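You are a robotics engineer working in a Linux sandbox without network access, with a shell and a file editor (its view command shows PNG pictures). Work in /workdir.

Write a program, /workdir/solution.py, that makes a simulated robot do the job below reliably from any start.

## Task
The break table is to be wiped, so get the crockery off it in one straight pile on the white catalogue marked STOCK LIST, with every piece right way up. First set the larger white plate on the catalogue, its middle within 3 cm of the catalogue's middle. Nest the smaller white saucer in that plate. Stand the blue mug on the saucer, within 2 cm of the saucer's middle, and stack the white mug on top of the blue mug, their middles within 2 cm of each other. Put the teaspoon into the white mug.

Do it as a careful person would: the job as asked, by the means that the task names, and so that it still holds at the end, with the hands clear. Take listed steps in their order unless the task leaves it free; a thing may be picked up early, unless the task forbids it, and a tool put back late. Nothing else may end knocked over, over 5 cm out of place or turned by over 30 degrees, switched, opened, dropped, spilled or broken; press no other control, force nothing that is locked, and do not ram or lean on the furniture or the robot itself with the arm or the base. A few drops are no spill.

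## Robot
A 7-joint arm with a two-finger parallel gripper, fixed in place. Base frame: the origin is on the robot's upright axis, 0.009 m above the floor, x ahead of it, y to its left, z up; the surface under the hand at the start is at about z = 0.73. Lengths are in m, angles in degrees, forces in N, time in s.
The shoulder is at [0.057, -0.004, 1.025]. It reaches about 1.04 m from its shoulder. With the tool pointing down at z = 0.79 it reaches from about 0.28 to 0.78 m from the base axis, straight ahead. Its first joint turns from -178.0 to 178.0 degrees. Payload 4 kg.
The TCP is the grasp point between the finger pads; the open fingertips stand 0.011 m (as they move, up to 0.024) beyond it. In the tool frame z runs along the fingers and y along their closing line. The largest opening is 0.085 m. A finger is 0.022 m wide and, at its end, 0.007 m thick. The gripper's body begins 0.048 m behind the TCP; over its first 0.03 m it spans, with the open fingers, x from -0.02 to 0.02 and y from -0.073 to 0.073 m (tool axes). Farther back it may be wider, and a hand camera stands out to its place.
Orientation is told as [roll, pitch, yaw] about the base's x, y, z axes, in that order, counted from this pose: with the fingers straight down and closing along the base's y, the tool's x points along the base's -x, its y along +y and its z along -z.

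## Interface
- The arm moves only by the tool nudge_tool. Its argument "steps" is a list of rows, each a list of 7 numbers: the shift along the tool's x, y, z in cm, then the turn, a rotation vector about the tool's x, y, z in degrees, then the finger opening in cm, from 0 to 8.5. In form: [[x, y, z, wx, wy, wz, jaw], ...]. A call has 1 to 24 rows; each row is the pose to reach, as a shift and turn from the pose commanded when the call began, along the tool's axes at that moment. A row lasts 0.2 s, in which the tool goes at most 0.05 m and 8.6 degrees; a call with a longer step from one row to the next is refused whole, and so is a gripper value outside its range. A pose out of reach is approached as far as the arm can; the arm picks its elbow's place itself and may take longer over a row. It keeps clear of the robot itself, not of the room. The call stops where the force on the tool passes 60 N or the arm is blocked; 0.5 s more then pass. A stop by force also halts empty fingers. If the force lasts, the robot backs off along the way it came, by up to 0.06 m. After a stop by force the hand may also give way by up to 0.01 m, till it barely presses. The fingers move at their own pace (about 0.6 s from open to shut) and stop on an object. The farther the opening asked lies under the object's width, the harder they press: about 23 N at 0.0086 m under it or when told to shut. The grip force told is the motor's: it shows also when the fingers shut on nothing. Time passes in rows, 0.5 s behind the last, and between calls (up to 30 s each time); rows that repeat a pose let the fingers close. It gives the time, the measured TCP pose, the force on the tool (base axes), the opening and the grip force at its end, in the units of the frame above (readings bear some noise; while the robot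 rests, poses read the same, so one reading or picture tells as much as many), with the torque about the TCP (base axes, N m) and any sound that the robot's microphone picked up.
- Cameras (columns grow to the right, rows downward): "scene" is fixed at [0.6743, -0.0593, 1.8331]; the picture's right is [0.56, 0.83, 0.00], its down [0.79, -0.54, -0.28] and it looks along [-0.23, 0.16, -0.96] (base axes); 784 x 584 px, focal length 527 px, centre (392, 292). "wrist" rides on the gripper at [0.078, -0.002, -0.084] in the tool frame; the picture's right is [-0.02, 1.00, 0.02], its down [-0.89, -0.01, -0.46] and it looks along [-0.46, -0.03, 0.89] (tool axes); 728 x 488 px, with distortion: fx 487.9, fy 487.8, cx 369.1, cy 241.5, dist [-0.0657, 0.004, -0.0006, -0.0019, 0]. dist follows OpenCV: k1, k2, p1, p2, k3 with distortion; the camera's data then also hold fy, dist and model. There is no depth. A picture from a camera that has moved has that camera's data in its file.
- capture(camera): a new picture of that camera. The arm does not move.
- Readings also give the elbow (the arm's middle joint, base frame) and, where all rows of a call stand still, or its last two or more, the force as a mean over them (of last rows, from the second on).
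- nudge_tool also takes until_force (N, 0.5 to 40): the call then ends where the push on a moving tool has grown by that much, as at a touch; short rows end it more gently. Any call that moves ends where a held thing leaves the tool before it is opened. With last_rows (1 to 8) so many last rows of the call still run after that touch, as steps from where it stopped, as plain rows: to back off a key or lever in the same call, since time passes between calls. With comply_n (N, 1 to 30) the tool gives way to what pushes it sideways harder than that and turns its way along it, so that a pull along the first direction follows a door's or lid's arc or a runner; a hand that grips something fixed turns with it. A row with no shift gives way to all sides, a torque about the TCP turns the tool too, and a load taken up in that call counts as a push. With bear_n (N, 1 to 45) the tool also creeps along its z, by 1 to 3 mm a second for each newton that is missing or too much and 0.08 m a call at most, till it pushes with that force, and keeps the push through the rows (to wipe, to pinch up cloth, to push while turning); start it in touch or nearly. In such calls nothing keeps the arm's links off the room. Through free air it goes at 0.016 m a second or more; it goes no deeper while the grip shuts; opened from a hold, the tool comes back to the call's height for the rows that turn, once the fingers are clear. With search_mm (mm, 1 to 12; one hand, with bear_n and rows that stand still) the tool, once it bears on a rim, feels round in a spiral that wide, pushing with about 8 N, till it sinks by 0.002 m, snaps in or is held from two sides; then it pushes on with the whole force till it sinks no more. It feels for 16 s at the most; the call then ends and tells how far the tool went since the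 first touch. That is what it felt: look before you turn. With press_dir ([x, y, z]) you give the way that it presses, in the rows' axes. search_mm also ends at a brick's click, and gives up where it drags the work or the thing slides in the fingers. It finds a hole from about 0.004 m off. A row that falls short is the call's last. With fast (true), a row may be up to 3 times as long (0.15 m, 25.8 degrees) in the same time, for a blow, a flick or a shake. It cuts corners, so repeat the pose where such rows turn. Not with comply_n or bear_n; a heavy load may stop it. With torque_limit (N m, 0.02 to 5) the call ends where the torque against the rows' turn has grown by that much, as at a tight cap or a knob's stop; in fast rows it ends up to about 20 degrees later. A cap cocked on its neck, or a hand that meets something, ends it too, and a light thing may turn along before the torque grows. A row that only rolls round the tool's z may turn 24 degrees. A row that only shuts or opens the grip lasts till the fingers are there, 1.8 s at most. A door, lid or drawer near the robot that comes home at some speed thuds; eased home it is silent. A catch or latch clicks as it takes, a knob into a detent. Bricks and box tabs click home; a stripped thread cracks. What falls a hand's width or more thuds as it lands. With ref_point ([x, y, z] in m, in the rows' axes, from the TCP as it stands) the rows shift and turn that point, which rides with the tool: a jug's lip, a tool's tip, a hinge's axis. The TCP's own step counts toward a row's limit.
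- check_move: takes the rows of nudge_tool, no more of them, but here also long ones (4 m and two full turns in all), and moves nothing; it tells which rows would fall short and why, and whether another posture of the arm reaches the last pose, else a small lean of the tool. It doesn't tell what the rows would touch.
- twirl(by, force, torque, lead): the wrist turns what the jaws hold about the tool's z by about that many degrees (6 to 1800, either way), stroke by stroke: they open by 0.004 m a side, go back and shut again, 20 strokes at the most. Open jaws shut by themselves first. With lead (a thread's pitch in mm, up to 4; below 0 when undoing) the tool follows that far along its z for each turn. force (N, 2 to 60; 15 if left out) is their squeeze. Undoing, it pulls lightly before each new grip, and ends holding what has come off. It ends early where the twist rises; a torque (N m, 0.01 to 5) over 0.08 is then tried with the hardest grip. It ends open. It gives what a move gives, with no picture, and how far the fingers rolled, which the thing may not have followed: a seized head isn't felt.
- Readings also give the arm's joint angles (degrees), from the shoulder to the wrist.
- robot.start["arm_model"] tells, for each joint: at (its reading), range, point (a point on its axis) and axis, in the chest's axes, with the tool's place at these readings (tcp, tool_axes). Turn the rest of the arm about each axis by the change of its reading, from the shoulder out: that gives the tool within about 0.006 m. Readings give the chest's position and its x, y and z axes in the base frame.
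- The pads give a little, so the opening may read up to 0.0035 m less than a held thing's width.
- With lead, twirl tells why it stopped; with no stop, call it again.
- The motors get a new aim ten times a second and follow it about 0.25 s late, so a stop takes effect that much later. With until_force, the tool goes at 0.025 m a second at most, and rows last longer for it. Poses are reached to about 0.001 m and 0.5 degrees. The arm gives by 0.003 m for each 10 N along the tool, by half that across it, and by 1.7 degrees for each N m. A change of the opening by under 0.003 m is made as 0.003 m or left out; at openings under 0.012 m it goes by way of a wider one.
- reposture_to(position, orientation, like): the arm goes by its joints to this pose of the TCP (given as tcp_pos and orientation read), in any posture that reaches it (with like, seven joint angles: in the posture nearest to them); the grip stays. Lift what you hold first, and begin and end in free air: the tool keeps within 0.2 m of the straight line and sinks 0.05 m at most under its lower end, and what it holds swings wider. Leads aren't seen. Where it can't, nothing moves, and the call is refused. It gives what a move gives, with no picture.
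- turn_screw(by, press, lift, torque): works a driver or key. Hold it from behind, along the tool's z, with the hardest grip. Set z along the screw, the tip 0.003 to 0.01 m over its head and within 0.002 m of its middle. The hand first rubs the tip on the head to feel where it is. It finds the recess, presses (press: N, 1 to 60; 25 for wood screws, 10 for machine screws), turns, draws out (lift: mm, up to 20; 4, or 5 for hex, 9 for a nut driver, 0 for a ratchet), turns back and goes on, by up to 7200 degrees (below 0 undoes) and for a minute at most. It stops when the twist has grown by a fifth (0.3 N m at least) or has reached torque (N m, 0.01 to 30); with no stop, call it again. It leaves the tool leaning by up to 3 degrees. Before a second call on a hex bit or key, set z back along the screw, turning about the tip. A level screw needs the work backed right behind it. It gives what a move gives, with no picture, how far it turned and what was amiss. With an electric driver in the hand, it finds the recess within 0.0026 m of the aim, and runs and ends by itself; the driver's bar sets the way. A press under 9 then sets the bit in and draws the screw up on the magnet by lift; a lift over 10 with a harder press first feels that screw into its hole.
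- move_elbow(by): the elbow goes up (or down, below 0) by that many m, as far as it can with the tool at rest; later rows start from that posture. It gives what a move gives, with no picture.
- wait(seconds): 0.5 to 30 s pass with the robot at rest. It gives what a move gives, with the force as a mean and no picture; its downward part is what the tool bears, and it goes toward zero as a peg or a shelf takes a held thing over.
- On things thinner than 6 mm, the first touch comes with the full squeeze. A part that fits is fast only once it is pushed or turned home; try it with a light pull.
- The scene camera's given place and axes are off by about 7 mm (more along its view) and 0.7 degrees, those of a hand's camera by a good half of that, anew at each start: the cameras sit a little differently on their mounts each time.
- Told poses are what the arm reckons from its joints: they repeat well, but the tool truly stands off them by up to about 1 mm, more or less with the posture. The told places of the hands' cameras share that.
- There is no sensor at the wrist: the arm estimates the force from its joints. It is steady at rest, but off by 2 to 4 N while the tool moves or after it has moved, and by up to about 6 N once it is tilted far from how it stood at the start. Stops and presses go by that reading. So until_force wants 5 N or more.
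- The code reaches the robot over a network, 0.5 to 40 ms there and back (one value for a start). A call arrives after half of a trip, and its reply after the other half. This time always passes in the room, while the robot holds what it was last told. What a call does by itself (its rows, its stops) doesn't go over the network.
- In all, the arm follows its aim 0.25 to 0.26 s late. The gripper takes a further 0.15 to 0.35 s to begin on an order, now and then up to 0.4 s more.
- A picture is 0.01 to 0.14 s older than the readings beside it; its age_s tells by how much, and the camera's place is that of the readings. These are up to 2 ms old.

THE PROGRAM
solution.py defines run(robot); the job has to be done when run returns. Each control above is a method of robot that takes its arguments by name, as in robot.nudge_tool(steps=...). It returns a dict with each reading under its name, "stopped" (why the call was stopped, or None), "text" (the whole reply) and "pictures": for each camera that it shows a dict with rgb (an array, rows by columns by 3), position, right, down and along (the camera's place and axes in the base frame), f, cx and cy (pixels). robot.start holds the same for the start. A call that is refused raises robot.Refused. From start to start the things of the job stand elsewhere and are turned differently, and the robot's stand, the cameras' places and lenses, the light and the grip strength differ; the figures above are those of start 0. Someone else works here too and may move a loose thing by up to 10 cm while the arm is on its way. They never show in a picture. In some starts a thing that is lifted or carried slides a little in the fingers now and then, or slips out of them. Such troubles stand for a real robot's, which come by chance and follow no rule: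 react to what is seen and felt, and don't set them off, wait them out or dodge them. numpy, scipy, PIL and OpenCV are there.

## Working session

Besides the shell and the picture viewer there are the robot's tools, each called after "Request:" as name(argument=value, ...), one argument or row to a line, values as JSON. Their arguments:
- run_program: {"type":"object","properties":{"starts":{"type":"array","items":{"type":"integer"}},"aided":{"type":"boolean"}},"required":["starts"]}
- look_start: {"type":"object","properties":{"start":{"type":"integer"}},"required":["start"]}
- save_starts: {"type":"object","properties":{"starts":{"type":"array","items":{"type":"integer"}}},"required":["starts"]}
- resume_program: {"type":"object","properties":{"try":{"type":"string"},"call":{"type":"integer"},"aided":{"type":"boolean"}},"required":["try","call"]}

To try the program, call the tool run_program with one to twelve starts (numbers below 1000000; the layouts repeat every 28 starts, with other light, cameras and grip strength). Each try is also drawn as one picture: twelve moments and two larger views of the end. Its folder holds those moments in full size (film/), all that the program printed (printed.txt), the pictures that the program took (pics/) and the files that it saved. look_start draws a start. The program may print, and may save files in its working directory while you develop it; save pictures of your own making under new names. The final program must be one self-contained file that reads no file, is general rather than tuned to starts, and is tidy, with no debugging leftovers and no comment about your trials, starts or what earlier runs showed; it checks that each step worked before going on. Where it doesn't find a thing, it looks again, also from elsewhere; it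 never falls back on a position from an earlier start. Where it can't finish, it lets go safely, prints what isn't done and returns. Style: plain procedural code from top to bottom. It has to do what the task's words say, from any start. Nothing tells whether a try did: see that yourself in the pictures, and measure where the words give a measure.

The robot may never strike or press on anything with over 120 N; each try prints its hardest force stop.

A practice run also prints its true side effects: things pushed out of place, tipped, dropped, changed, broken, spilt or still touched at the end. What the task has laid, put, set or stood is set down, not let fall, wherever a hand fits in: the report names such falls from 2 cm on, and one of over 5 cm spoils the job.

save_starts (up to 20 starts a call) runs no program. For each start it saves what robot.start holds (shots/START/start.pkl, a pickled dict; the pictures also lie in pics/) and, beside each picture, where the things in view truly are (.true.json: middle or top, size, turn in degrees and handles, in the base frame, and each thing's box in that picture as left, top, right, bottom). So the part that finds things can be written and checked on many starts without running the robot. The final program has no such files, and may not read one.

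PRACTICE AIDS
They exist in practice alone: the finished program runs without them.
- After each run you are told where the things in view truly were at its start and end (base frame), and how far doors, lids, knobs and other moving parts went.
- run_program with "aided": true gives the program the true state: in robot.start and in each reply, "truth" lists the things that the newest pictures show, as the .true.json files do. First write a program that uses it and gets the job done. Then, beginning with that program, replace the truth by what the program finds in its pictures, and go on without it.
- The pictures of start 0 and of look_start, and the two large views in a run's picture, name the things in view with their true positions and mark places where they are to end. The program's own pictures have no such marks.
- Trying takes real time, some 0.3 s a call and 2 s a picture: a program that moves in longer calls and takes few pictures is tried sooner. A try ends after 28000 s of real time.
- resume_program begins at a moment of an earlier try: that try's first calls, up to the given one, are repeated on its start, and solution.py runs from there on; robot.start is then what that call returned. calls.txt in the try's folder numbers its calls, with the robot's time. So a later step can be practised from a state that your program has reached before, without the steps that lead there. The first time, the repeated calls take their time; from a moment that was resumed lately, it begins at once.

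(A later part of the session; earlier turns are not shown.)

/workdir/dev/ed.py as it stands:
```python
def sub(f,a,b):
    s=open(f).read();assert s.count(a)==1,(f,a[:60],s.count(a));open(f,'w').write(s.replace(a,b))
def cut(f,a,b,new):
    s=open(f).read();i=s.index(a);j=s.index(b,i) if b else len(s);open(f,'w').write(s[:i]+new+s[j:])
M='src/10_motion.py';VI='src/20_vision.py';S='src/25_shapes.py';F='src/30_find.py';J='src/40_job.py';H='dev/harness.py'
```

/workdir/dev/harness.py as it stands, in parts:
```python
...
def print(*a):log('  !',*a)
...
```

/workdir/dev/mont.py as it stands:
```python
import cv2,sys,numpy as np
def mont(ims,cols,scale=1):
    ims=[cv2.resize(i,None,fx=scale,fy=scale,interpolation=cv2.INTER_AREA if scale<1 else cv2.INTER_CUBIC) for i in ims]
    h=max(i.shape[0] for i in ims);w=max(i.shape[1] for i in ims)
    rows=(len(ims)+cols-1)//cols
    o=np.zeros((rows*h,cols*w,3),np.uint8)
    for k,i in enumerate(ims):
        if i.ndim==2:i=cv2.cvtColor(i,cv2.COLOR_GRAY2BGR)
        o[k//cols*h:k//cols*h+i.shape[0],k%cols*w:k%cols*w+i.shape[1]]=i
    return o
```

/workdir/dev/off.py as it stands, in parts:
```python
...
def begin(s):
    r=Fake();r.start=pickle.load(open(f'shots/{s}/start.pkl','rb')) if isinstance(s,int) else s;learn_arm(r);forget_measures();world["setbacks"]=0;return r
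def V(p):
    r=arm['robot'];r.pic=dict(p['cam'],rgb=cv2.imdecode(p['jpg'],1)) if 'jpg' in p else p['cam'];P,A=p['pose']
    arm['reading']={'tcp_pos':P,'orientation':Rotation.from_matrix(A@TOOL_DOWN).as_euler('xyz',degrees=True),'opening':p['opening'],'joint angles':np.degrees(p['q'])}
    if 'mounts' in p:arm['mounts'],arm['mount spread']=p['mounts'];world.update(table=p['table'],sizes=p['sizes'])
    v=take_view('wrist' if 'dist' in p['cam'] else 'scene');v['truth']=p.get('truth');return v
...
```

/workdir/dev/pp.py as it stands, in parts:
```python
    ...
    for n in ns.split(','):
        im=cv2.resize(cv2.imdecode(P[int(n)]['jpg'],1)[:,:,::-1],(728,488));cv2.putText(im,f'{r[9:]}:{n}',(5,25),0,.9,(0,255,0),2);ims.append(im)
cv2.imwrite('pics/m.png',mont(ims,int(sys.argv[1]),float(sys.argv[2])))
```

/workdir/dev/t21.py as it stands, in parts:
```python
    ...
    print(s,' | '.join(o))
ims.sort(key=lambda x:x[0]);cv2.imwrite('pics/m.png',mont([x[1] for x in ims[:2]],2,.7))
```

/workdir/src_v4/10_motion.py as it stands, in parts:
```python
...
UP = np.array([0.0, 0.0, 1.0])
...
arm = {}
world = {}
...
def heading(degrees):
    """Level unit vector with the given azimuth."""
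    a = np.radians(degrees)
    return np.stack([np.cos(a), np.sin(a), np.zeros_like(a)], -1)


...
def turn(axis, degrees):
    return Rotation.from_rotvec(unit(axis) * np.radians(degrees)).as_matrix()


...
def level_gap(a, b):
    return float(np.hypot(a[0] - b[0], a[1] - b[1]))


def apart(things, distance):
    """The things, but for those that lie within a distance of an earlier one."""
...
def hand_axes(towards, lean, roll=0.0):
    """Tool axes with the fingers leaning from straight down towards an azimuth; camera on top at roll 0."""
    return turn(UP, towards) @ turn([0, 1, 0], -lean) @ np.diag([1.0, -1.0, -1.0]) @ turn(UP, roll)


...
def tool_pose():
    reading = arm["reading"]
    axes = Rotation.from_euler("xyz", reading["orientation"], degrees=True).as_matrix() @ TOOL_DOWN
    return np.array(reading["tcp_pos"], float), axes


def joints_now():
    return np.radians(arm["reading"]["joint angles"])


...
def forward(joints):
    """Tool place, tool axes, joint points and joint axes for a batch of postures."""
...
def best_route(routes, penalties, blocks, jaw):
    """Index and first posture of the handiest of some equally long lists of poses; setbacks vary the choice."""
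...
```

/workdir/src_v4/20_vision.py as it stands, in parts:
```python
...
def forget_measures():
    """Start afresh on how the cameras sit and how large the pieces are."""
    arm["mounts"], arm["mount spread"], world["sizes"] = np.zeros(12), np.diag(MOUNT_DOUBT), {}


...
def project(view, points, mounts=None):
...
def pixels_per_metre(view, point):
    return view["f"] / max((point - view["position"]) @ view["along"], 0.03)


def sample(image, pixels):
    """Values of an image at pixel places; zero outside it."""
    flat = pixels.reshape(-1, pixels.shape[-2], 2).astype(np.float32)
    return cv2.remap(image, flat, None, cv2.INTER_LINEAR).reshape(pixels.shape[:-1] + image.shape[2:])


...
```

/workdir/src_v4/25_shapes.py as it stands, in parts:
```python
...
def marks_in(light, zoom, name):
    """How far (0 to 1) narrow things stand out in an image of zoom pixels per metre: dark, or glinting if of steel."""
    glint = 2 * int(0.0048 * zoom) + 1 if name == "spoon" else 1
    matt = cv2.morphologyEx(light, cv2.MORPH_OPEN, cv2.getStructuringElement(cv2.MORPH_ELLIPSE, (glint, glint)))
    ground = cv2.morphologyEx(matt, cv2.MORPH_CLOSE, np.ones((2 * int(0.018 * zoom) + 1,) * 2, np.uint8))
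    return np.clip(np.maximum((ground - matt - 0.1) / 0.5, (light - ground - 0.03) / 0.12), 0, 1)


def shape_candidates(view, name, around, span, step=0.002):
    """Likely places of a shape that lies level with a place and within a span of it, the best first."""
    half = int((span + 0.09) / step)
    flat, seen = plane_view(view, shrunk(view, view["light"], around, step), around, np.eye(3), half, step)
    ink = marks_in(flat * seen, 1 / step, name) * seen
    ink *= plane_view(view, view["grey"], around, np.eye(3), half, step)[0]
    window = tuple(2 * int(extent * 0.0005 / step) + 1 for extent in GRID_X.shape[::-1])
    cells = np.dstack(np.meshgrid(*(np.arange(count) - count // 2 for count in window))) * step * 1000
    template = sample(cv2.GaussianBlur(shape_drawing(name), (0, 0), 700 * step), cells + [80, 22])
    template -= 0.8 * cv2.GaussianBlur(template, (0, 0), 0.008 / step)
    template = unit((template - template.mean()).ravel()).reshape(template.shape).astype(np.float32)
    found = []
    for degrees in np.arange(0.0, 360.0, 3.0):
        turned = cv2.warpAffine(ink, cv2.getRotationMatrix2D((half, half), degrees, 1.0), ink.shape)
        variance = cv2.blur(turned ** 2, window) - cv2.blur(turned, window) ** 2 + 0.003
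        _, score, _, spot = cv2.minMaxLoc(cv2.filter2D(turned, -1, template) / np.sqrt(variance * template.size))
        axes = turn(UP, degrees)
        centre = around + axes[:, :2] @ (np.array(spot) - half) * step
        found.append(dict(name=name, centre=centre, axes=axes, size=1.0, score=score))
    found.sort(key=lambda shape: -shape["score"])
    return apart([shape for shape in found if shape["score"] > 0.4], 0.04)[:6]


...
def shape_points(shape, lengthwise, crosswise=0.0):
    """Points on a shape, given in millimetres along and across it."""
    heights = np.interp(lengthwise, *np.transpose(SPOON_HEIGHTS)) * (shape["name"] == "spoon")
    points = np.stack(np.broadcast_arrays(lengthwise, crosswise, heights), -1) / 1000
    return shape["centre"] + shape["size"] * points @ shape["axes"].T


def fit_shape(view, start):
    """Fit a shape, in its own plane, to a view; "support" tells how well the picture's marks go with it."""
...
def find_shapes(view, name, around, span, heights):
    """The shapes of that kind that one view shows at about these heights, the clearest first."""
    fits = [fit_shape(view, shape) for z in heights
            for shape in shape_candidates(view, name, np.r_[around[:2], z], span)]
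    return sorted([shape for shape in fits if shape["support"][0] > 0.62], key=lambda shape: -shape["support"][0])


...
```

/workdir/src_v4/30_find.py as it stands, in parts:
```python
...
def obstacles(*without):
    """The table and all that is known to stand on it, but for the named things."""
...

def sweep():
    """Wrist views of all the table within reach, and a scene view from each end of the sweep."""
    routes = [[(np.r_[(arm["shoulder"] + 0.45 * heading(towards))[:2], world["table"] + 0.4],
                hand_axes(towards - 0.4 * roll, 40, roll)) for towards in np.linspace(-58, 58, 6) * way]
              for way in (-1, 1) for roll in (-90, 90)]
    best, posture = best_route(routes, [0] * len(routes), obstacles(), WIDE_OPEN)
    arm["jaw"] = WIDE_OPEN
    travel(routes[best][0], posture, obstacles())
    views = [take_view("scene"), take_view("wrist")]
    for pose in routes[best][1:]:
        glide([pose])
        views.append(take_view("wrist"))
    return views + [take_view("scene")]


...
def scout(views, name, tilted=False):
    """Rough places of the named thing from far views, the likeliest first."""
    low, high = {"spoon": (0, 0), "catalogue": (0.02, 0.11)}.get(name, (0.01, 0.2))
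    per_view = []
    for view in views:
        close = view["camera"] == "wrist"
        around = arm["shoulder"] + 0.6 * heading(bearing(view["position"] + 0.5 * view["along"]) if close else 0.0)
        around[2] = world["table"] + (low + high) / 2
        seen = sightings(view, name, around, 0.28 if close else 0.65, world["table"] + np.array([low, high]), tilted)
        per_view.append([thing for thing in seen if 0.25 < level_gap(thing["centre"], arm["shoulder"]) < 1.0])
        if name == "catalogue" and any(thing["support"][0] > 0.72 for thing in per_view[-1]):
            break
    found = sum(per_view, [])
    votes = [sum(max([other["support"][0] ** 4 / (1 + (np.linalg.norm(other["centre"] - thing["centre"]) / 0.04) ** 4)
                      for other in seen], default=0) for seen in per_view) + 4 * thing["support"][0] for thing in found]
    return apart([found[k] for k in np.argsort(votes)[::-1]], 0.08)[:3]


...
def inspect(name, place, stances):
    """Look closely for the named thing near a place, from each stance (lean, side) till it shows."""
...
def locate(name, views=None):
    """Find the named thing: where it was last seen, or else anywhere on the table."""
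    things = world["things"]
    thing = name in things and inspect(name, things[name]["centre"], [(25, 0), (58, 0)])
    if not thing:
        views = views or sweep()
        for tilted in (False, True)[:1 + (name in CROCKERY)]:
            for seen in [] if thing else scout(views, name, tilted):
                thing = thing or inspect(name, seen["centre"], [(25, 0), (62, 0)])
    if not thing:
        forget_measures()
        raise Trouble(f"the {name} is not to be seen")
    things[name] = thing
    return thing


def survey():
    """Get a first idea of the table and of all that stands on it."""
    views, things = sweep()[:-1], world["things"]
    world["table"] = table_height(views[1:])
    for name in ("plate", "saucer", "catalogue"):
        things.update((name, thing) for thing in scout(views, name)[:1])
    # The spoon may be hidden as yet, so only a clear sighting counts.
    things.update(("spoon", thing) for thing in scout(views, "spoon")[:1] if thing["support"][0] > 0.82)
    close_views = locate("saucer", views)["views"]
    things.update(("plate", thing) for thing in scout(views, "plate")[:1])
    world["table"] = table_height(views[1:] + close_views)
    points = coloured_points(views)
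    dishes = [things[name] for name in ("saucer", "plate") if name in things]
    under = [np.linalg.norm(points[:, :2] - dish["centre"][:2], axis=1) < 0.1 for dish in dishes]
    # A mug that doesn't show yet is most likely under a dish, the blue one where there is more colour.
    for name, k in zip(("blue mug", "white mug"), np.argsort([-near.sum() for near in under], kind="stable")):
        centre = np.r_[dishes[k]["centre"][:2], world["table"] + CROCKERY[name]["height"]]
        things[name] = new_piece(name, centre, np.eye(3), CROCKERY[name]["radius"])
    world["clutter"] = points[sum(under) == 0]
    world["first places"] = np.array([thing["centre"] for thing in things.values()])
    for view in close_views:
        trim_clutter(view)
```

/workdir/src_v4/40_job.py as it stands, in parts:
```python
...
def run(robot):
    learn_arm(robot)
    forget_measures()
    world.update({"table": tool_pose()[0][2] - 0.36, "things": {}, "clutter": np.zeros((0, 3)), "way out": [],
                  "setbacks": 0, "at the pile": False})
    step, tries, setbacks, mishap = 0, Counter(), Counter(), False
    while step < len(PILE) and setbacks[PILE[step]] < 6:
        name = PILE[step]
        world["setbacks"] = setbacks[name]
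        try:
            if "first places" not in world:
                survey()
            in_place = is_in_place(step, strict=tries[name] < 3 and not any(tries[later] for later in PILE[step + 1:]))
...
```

```bash
cd /workdir && cat > dev/up.py <<'E'
# up.py cols scale run:call,call ...
import sys,glob,cv2;sys.path.insert(0,'dev')
from mont import mont
ims=[]
for a in sys.argv[3:]:
    r,ns=a.split(':')
    for n in ns.split(','):
        im=cv2.resize(cv2.imread(glob.glob(f'runs/{r}/pics/{int(n):03d}_*.png')[0]),(728,488));cv2.putText(im,f'{r[9:]}:{n}',(5,25),0,.9,(0,255,0),2);ims.append(im)
cv2.imwrite('pics/m.png',mont(ims,int(sys.argv[1]),float(sys.argv[2])))
E
ls runs/023_start107/pics | grep png | sed 's/_wrist.png//;s/_scene.png/s/' | tr '\n' ' '; python3 dev/up.py 3 0.55 023_start107:155,160,166,168,175,179
```

```text
000s 000 005s 006 008 010 013 015 017 018s 024 027 034 040 046 052 057 063 069 070s 073 074s 079 084 089 094 097 103 104s 114 118 123 128 134 139 142 148 150 153 155 160 166 168 175 179 182s 183 185 187 189 191 193 194s 199 203 205 208 210 214 219 223 228 230 234 236 239s 240 242 244 246 248 250 251s 255 260 262 264 266 271 275 280 282 286 291 293 297s 298 300 302 304 306 308 309s 313 318 320 324 328 333 335 339s 340 342 344 346 348 350 351s 355 359 362 366 370 374 379 382 386 388 393 397s 398 400 402 404 406 408 409s 413 417 419 424 428 431 435 440 442s 443 445 447 449 451 453 454s 458 462 464 466 471 475 479 481 485 487 
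```

View /workdir/pics/m.png

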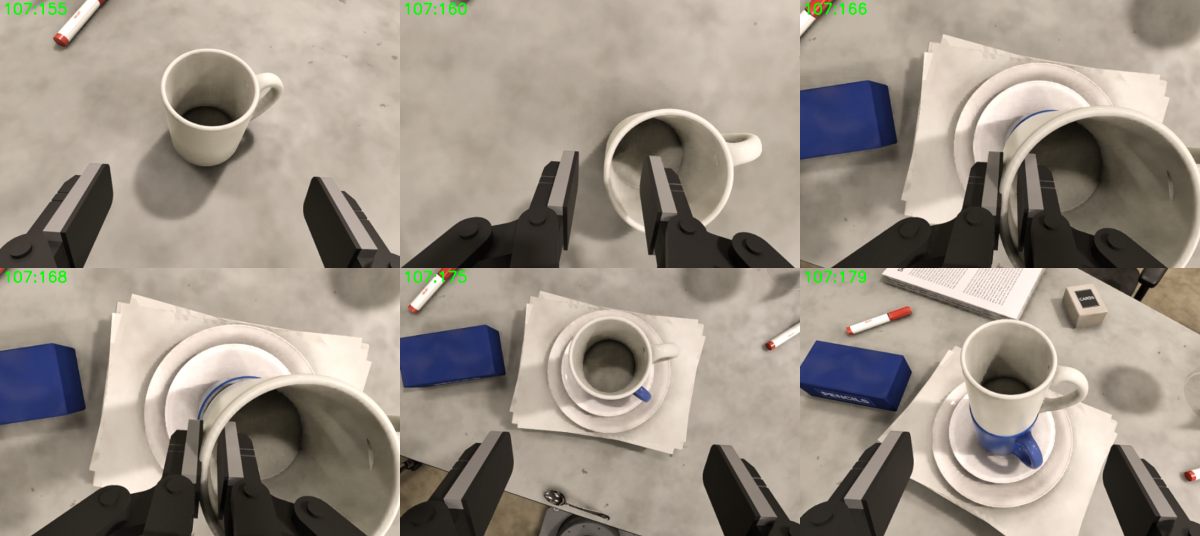

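```bash
cd /workdir && python3 dev/up.py 3 0.55 023_start107:182,187,189,194,199,203
```

```text
(no output)
```

View /workdir/pics/m.png

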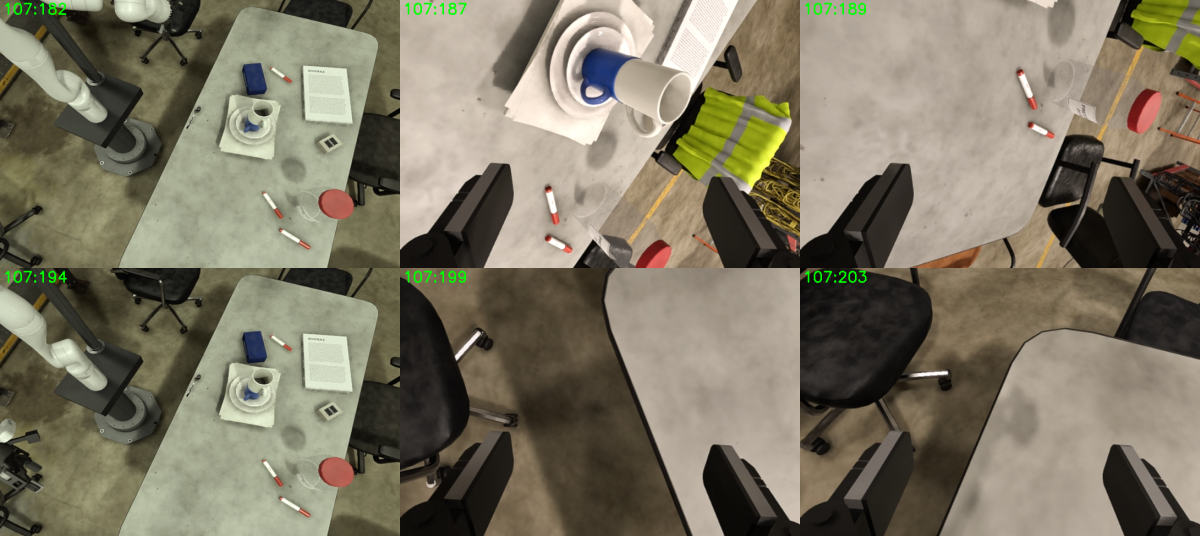

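```bash
cd /workdir && cat >> dev/off.py <<'E'
def U(run,n):
    """view from an unaided run (tool pose guessed from the camera)"""
    f=glob.glob(f'runs/{run}/pics/{n:03d}_*.png')[-1];c={k:np.array(v) if isinstance(v,list) else v for k,v in json.load(open(f[:-3]+'json')).items()};c['rgb']=cv2.imread(f)[:,:,::-1].copy()
    s=arm['robot'].start;arm['reading']=s;P,A=tool_pose();q=joints_now()
    if 'dist' in c:
        w=json.load(open(f'runs/{run}/pics/000_wrist.json'));ax=lambda c:Rotation.from_matrix(np.column_stack([c['right'],c['down'],c['along']])).as_matrix()
        R=ax(c)@ax(w).T;P,A=c['position']+R@(P-w['position']),R@A
    else:q=np.radians([-150,0,0,90,0,90,0]);P,A=[x[0] for x in forward(q[None])[:2]]
    return V(dict(cam=c,pose=(P,A),opening=.085,q=q))
E
cat > dev/t22.py <<'E'
exec(open('dev/off.py').read())
begin(23);world.update(table=.723,things={});C=np.array([.454,.179,.723]);ims=[]
for n in (5,6,8,10,13,15,17,182,183,185,187,189,191,193,194,175):
    v=U('023_start107',n);px=project(v,C)
    if sample(v['free'],px[None])[0]<.5:continue
    f=fit_shape(v,dict(name='spoon',centre=C,axes=turn(UP,90),size=1.));c=shape_candidates(v,'spoon',np.r_[.657,0,.723] if v['camera']=='scene' else C,.65 if v['camera']=='scene' else .28)
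    print(n,px.round(),f['support'],[(round(level_gap(x['centre'],C),2),round(x['score'],2),fit_shape(v,x)['support'].round(2).item()) for x in c])
    px=project(v,shape_points(f,*np.meshgrid(np.arange(-85,85,.5),np.arange(-30,30,.5))))
    ims+=[sample(v['rgb'],px)[...,::-1].copy(),np.dstack([sample(marks_in(v['light'],pixels_per_metre(v,C),'spoon'),px)*255]*3).astype(np.uint8)]
cv2.imwrite('pics/m.png',mont(ims,2,1))
E
python3 dev/t22.py
```

```text
5 [379. 255.] [0.59] [(0.0, 0.68, 0.59), (0.56, 0.66, 0.63), (0.52, 0.65, 0.61), (0.43, 0.65, 0.64), (0.51, 0.63, 0.64), (0.81, 0.62, 0.57)]
8 [713.  15.] [0.46] [(0.21, 0.58, 0.59), (0.16, 0.57, 0.62), (0.32, 0.51, 0.42), (0.38, 0.5, 0.54), (0.35, 0.48, 0.33), (0.17, 0.48, 0.45)]
182 [379. 255.] [0.58] [(0.0, 0.68, 0.58), (0.53, 0.65, 0.6), (0.56, 0.65, 0.63), (0.44, 0.63, 0.65), (0.81, 0.61, 0.57), (0.51, 0.61, 0.63)]
194 [379. 255.] [0.59] [(0.0, 0.68, 0.59), (0.56, 0.65, 0.63), (0.53, 0.65, 0.6), (0.44, 0.63, 0.64), (0.77, 0.61, 0.61), (0.51, 0.61, 0.63)]
```

View /workdir/pics/m.png

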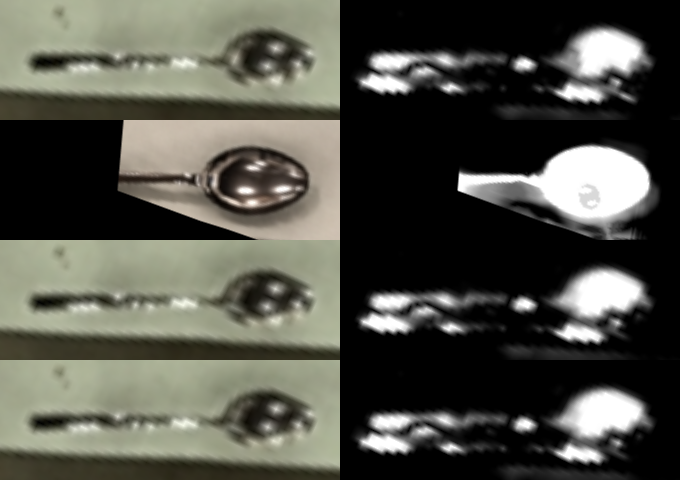

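```bash
cd /workdir && cat > dev/t23.py <<'E'
exec(open('dev/off.py').read())
r=begin(23);world.update(table=.723,things={},clutter=np.zeros((0,3)))
w=r.start['pictures']['wrist'];P0,A0=tool_pose();q=joints_now()
def view_at(P,A):
    R=A@A0.T;return V(dict(cam=dict(w,position=P+R@(w['position']-P0),**{k:R@w[k] for k in('right','down','along')}),pose=(P,A),opening=.085,q=q))
rs=np.arange(.3,1.01,.05);B=np.arange(-60,71,2.)
pts=arm['shoulder']+rs[:,None,None]*heading(B);pts[...,2]=.723
print(rs)
for rad,lean,rolls in((.45,40,(-90,90)),(.45,25,(-90,90)),(.45,15,(-90,90)),(.42,28,(0,)),(.42,22,(0,)),(.38,30,(0,))):
  for roll in rolls:
    R=[(np.r_[(arm["shoulder"] + rad * heading(t))[:2], 1.123],hand_axes(t - 0.4 * roll, lean, roll)) for t in np.linspace(-58, 58, 6)]
    vs=[view_at(*p) for p in R]
    cov=np.max([np.min([sample(v['free'],project(v,pts+.07*heading(float(a)))) for a in range(0,360,45)],0) for v in vs],0)>.9
    arm['reading']=r.start
    try:o=np.degrees(best_route([R],[0],obstacles(),.085)[1]).round()
    except Trouble as e:o=e
    print(rad,lean,roll,cov.mean(1).round(1),o)
E
python3 dev/t23.py
```

```text
[0.3  0.35 0.4  0.45 0.5  0.55 0.6  0.65 0.7  0.75 0.8  0.85 0.9  0.95 1.  ]
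0.45 40 -90 [0.  0.  0.  0.  0.7 1.  1.  1.  1.  1.  1.  1.  1.  1.  1. ] [-77.   2.   3. 104. 140. -58. -15.]
0.45 40 90 [0.  0.  0.  0.2 0.9 0.9 0.8 0.9 1.  1.  1.  1.  1.  1.  1. ] [ -41.    2.   -4.  104. -140.  -57.   15.]
0.45 25 -90 [0.  0.  0.6 1.  1.  1.  1.  1.  1.  1.  1.  1.  1.  1.  1. ] [-77.   7.  -7.  91. -19.  67. 143.]
0.45 25 90 [0.  0.  0.8 1.  1.  1.  1.  1.  1.  1.  1.  1.  1.  1.  1. ] [ -22.    6.   27.   92.   16.   66. -140.]
0.45 15 -90 [0.  0.7 0.9 1.  1.  1.  1.  1.  1.  1.  1.  1.  1.  0.9 0.8] [-64.  11.   2.  82. -11.  76. 135.]
0.45 15 90 [0.2 0.9 1.  1.  1.  1.  1.  1.  1.  1.  1.  1.  0.9 0.6 0.4] [ -28.   11.   30.   83.    4.   75. -128.]
0.42 28 0 [1.  1.  1.  1.  1.  1.  1.  1.  1.  0.5 0.  0.  0.  0.  0. ] [-51.  -4.   7. 103.   1.  53.  -0.]
0.42 22 0 [1.  1.  1.  1.  1.  1.  1.  1.  0.5 0.  0.  0.  0.  0.  0. ] [-45.  -1.  13.  97.  -0.  62.   1.]
0.38 30 0 [1.  1.  1.  1.  1.  1.  1.  1.  1.  0.5 0.  0.  0.  0.  0. ] [-55. -11.   3. 110.   1.  51.  -0.]
```

```bash
cd /workdir && cat > dev/t24.py <<'E'
exec(open('dev/off.py').read())
def mk(kind,g=0.0048):
    def f(light, zoom, name):
        glint = 2 * int(g * zoom) + 1
        matt = cv2.morphologyEx(light, cv2.MORPH_OPEN, cv2.getStructuringElement(cv2.MORPH_ELLIPSE, (glint, glint)))
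        K=np.ones((2 * int(0.018 * zoom) + 1,) * 2, np.uint8)
        ground = cv2.morphologyEx(matt, cv2.MORPH_CLOSE, K)
        top = cv2.dilate(matt,K) if 'd' in kind else ground
        if 'c' in kind:ground=np.minimum(cv2.morphologyEx(light, cv2.MORPH_CLOSE, K),top)
        return np.clip(np.maximum((ground - (light if 'l' in kind else (light+matt)/2 if 'h' in kind else matt) - 0.1) / 0.5, (light - top - (0.0 if 'd' in kind else .03)) / 0.12), 0, 1)
    return f
VAR={k:mk(k) for k in('','d','dc','dch','dcl')}
sc=[];cl=[]
if sys.argv[1]=='0':
  begin(23);sc.append((107,U('023_start107',5),np.array([.454,.179,.723]),90))
  for d in sorted(glob.glob('runs/01[689]_*')+glob.glob('runs/02[012]_*')):
    s=int(d.split('start')[1]);begin(s%28);P=pickle.load(open(d+'/p.pkl','rb'));t=[x for x in P[8]['truth'] if 'spoon' in x['name']][0]
    v=V(P[0]);sc.append((s,{k:v[k] for k in v if k not in('rgb','red','blue')},np.r_[t['centre'][:2],t['foot_top_z'][0]],t['yaw']))
  def run1(s,v,c,yaw):
    forget_measures();return max([fit_shape(v,x)['support'][0] for x in shape_candidates(v,'spoon',c,.03) if level_gap(x['centre'],c)<.04],default=0)
else:
  for s,d,n,p,t in pickle.load(open('/tmp/spoons.pkl','rb')):
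    if s!=65:begin(s%28);v=V(p);sc.append((s,{k:v[k] for k in v if k not in('rgb','red','blue')},np.r_[t['centre'][:2],t['foot_top_z'][0]],(t['yaw'],arm['mounts'])))
  def run1(s,v,c,y):
    arm['mounts']=y[1];return fit_shape(v,dict(name='spoon',centre=c,axes=turn(UP,y[0]),size=1.))['support'][0]
for k,marks_in in VAR.items():
    R=np.array([run1(*x) for x in sc]);print(k.ljust(4),np.percentile(R,[0,2,5,10,25,50]),R[[x[0]%28==23 for x in sc]])
E
(python3 dev/t24.py 0 > /tmp/c0 2>&1 &  python3 dev/t24.py 1 > /tmp/c1 2>&1; wait); cat /tmp/c0 /tmp/c1
```

```text
     [0.59 0.61 0.68 0.74 0.81 0.87] [0.59 0.83 0.86 0.78]
d    [0.61 0.69 0.7  0.72 0.8  0.89] [0.69 0.87 0.94 0.9 ]
dc   [0.6  0.67 0.71 0.72 0.8  0.89] [0.71 0.89 0.94 0.89]
dch  [0.62 0.66 0.69 0.72 0.78 0.89] [0.73 0.89 0.94 0.92]
dcl  [0.62 0.63 0.66 0.69 0.75 0.86] [0.72 0.87 0.93 0.92]
     [0.68 0.72 0.73 0.77 0.82 0.88] [0.81 0.77 0.83 0.75 0.8  0.82]
d    [0.68 0.72 0.73 0.77 0.83 0.88] [0.86 0.81 0.83 0.84 0.83 0.83]
dc   [0.69 0.71 0.73 0.76 0.82 0.87] [0.84 0.77 0.81 0.82 0.8  0.81]
dch  [0.69 0.71 0.73 0.76 0.81 0.86] [0.87 0.8  0.83 0.85 0.82 0.82]
dcl  [0.65 0.66 0.68 0.71 0.78 0.82] [0.84 0.79 0.82 0.81 0.8  0.8 ]
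```

```bash
cd /workdir && python3 - <<'E'
exec(open('dev/ed.py').read())
cut(S,'    ground = cv2.morphologyEx(matt','def shape_candidates','''    window = np.ones((2 * int(0.018 * zoom) + 1,) * 2, np.uint8)
    lightest = cv2.dilate(matt, window)
    return np.clip(np.maximum((cv2.erode(lightest, window) - matt - 0.1) / 0.5, (light - lightest) / 0.12), 0, 1)


''')
sub(S,'''    return sorted([shape for shape in fits if shape["support"][0] > 0.62], key=lambda shape: -shape["support"][0])
''','''    enough = 0.62 if view["camera"] == "wrist" else 0.56
    return sorted([shape for shape in fits if shape["support"][0] > enough], key=lambda shape: -shape["support"][0])
''')
sub(F,'''def sweep():
    """Wrist views of all the table within reach, and a scene view from each end of the sweep."""
''','''def sweep(lean):
    """Wrist views all along the table, and a scene view from each end; the less the hand leans, the nearer it looks."""
    lean -= 12 * (world["setbacks"] % 2)
''')
sub(F,'hand_axes(towards - 0.4 * roll, 40, roll)','hand_axes(towards - 0.4 * roll, lean, roll)')
sub(F,'views = views or sweep()','views = views or sweep(20)')
sub(F,'views, things = sweep()[:-1]','views, things = sweep(40)[:-1]')
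sub(F,'''    return apart([found[k] for k in np.argsort(votes)[::-1]], 0.08)[:3]
''','''    in_vain = [sum(other["name"] == name and level_gap(other["centre"], thing["centre"]) < 0.08
                   for other in world["false leads"]) for thing in found]
    return apart([found[k] for k in np.argsort(0.5 * np.array(in_vain) - votes)], 0.08)[:3]
''')
sub(F,'''            for seen in [] if thing else scout(views, name, tilted):
                thing = thing or inspect(name, seen["centre"], [(25, 0), (62, 0)])
''','''            for seen in [] if thing else scout(views, name, tilted):
                thing = inspect(name, seen["centre"], [(25, 0), (62, 0)])
                if thing:
                    break
                world["false leads"].append(seen)
''')
sub(J,'''"setbacks": 0, "at the pile": False})''','''"false leads": [], "setbacks": 0, "at the pile": False})''')
E
sed -i 's/for rad,lean,rolls in(.*):$/for rad,lean,rolls in((.45,28,(-90,90)),(.45,20,(-90,90)),(.45,8,(-90,90))):/' dev/t23.py; python3 dev/t23.py; sed -i 's/world\["setbacks"\]=0;/world["setbacks"]=0;world["false leads"]=[];/' dev/off.py; sed -n '/^def inspect/,/^def survey/p' src/30_find.py; for s in 104 102; do ls runs/023_start$s/pics | grep png | sed 's/_wrist.png//;s/_scene.png/s/' | head -34 | tr '\n' ' '; echo; done
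```

```text
[0.3  0.35 0.4  0.45 0.5  0.55 0.6  0.65 0.7  0.75 0.8  0.85 0.9  0.95 1.  ]
0.45 28 -90 [0.  0.  0.3 0.9 1.  1.  1.  1.  1.  1.  1.  1.  1.  1.  1. ] [-99.   7. -30.  93. -19.  63. 144.]
0.45 28 90 [0.  0.  0.6 1.  1.  1.  1.  1.  1.  1.  1.  1.  1.  1.  1. ] [ -22.    5.   25.   94.   21.   63. -144.]
0.45 20 -90 [0.  0.2 0.9 1.  1.  1.  1.  1.  1.  1.  1.  1.  1.  0.9 0.8] [-46.   8.  27.  87. -20.  73. 144.]
0.45 20 90 [0.  0.6 1.  1.  1.  1.  1.  1.  1.  1.  1.  1.  1.  0.9 0.8] [ -25.    8.   29.   87.   10.   70. -133.]
0.45 8 -90 [0.6 0.9 0.9 1.  1.  1.  1.  1.  1.  1.  1.  1.  0.8 0.5 0.3] [-61.  15.   1.  76.  -6.  83. 131.]
0.45 8 90 [0.9 0.9 1.  1.  1.  1.  1.  1.  1.  1.  1.  0.8 0.5 0.2 0.2] [ -33.   15.   31.   77.   -4.   83. -121.]
def inspect(name, place, stances):
    """Look closely for the named thing near a place, from each stance (lean, side) till it shows."""
    heights = np.clip(place[2] + np.array([-0.04, 0.04]), world["table"], None)
    if name in CROCKERY:
        heights = np.array([max(world["table"] + 0.01, place[2] - 0.12), place[2] + 0.08])
    for lean, side in stances:
        for _ in range(2):
            view = look(place, 0.25 if is_mug(name) else 0.33, lean, side)
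            found = sightings(view, name, place, 0.15, heights)
            if name in CROCKERY and not (found and found[0]["support"][0] > 0.8):
                found += sightings(view, name, place, 0.15, heights, tilted=True)
            found.sort(key=lambda thing: np.linalg.norm(thing["centre"] - place) - thing["support"][0])
            for seen in apart(found, 0.04)[:2]:
                thing = seen["support"][0] > found[0]["support"][0] - 0.15 and measure(view, seen)
                if thing:
                    return thing
            # A clear sighting that could not be measured may have been on the move: look once more.
            if not any(thing["support"][0] > 0.8 for thing in found):
                break
    return None


def locate(name, views=None):
    """Find the named thing: where it was last seen, or else anywhere on the table."""
    things = world["things"]
    thing = name in things and inspect(name, things[name]["centre"], [(25, 0), (58, 0)])
    if not thing:
        views = views or sweep(20)
        for tilted in (False, True)[:1 + (name in CROCKERY)]:
            for seen in [] if thing else scout(views, name, tilted):
                thing = inspect(name, seen["centre"], [(25, 0), (62, 0)])
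                if thing:
                    break
                world["false leads"].append(seen)
    if not thing:
        forget_measures()
        raise Trouble(f"the {name} is not to be seen")
    things[name] = thing
    return thing


def survey():
000s 000 005s 006 008 010 013 015 017 018s 024 027 029 032 035 037 040 044 050 051s 062 067 072 074 079 082 088 093 096 101 106 111 116 117s 
000s 000 005s 006 008 010 013 015 017 018s 024 026 032 038 044 050 052 056 062 063s 073 078 083 088 091 097 098s 108 112 117 122 128 133 135 
```

```bash
cd /workdir && python3 dev/up.py 4 0.42 023_start104:24,27,29,32,35,37,40,44,50,62,67,72,74,79,82,88
```

```text
(no output)
```

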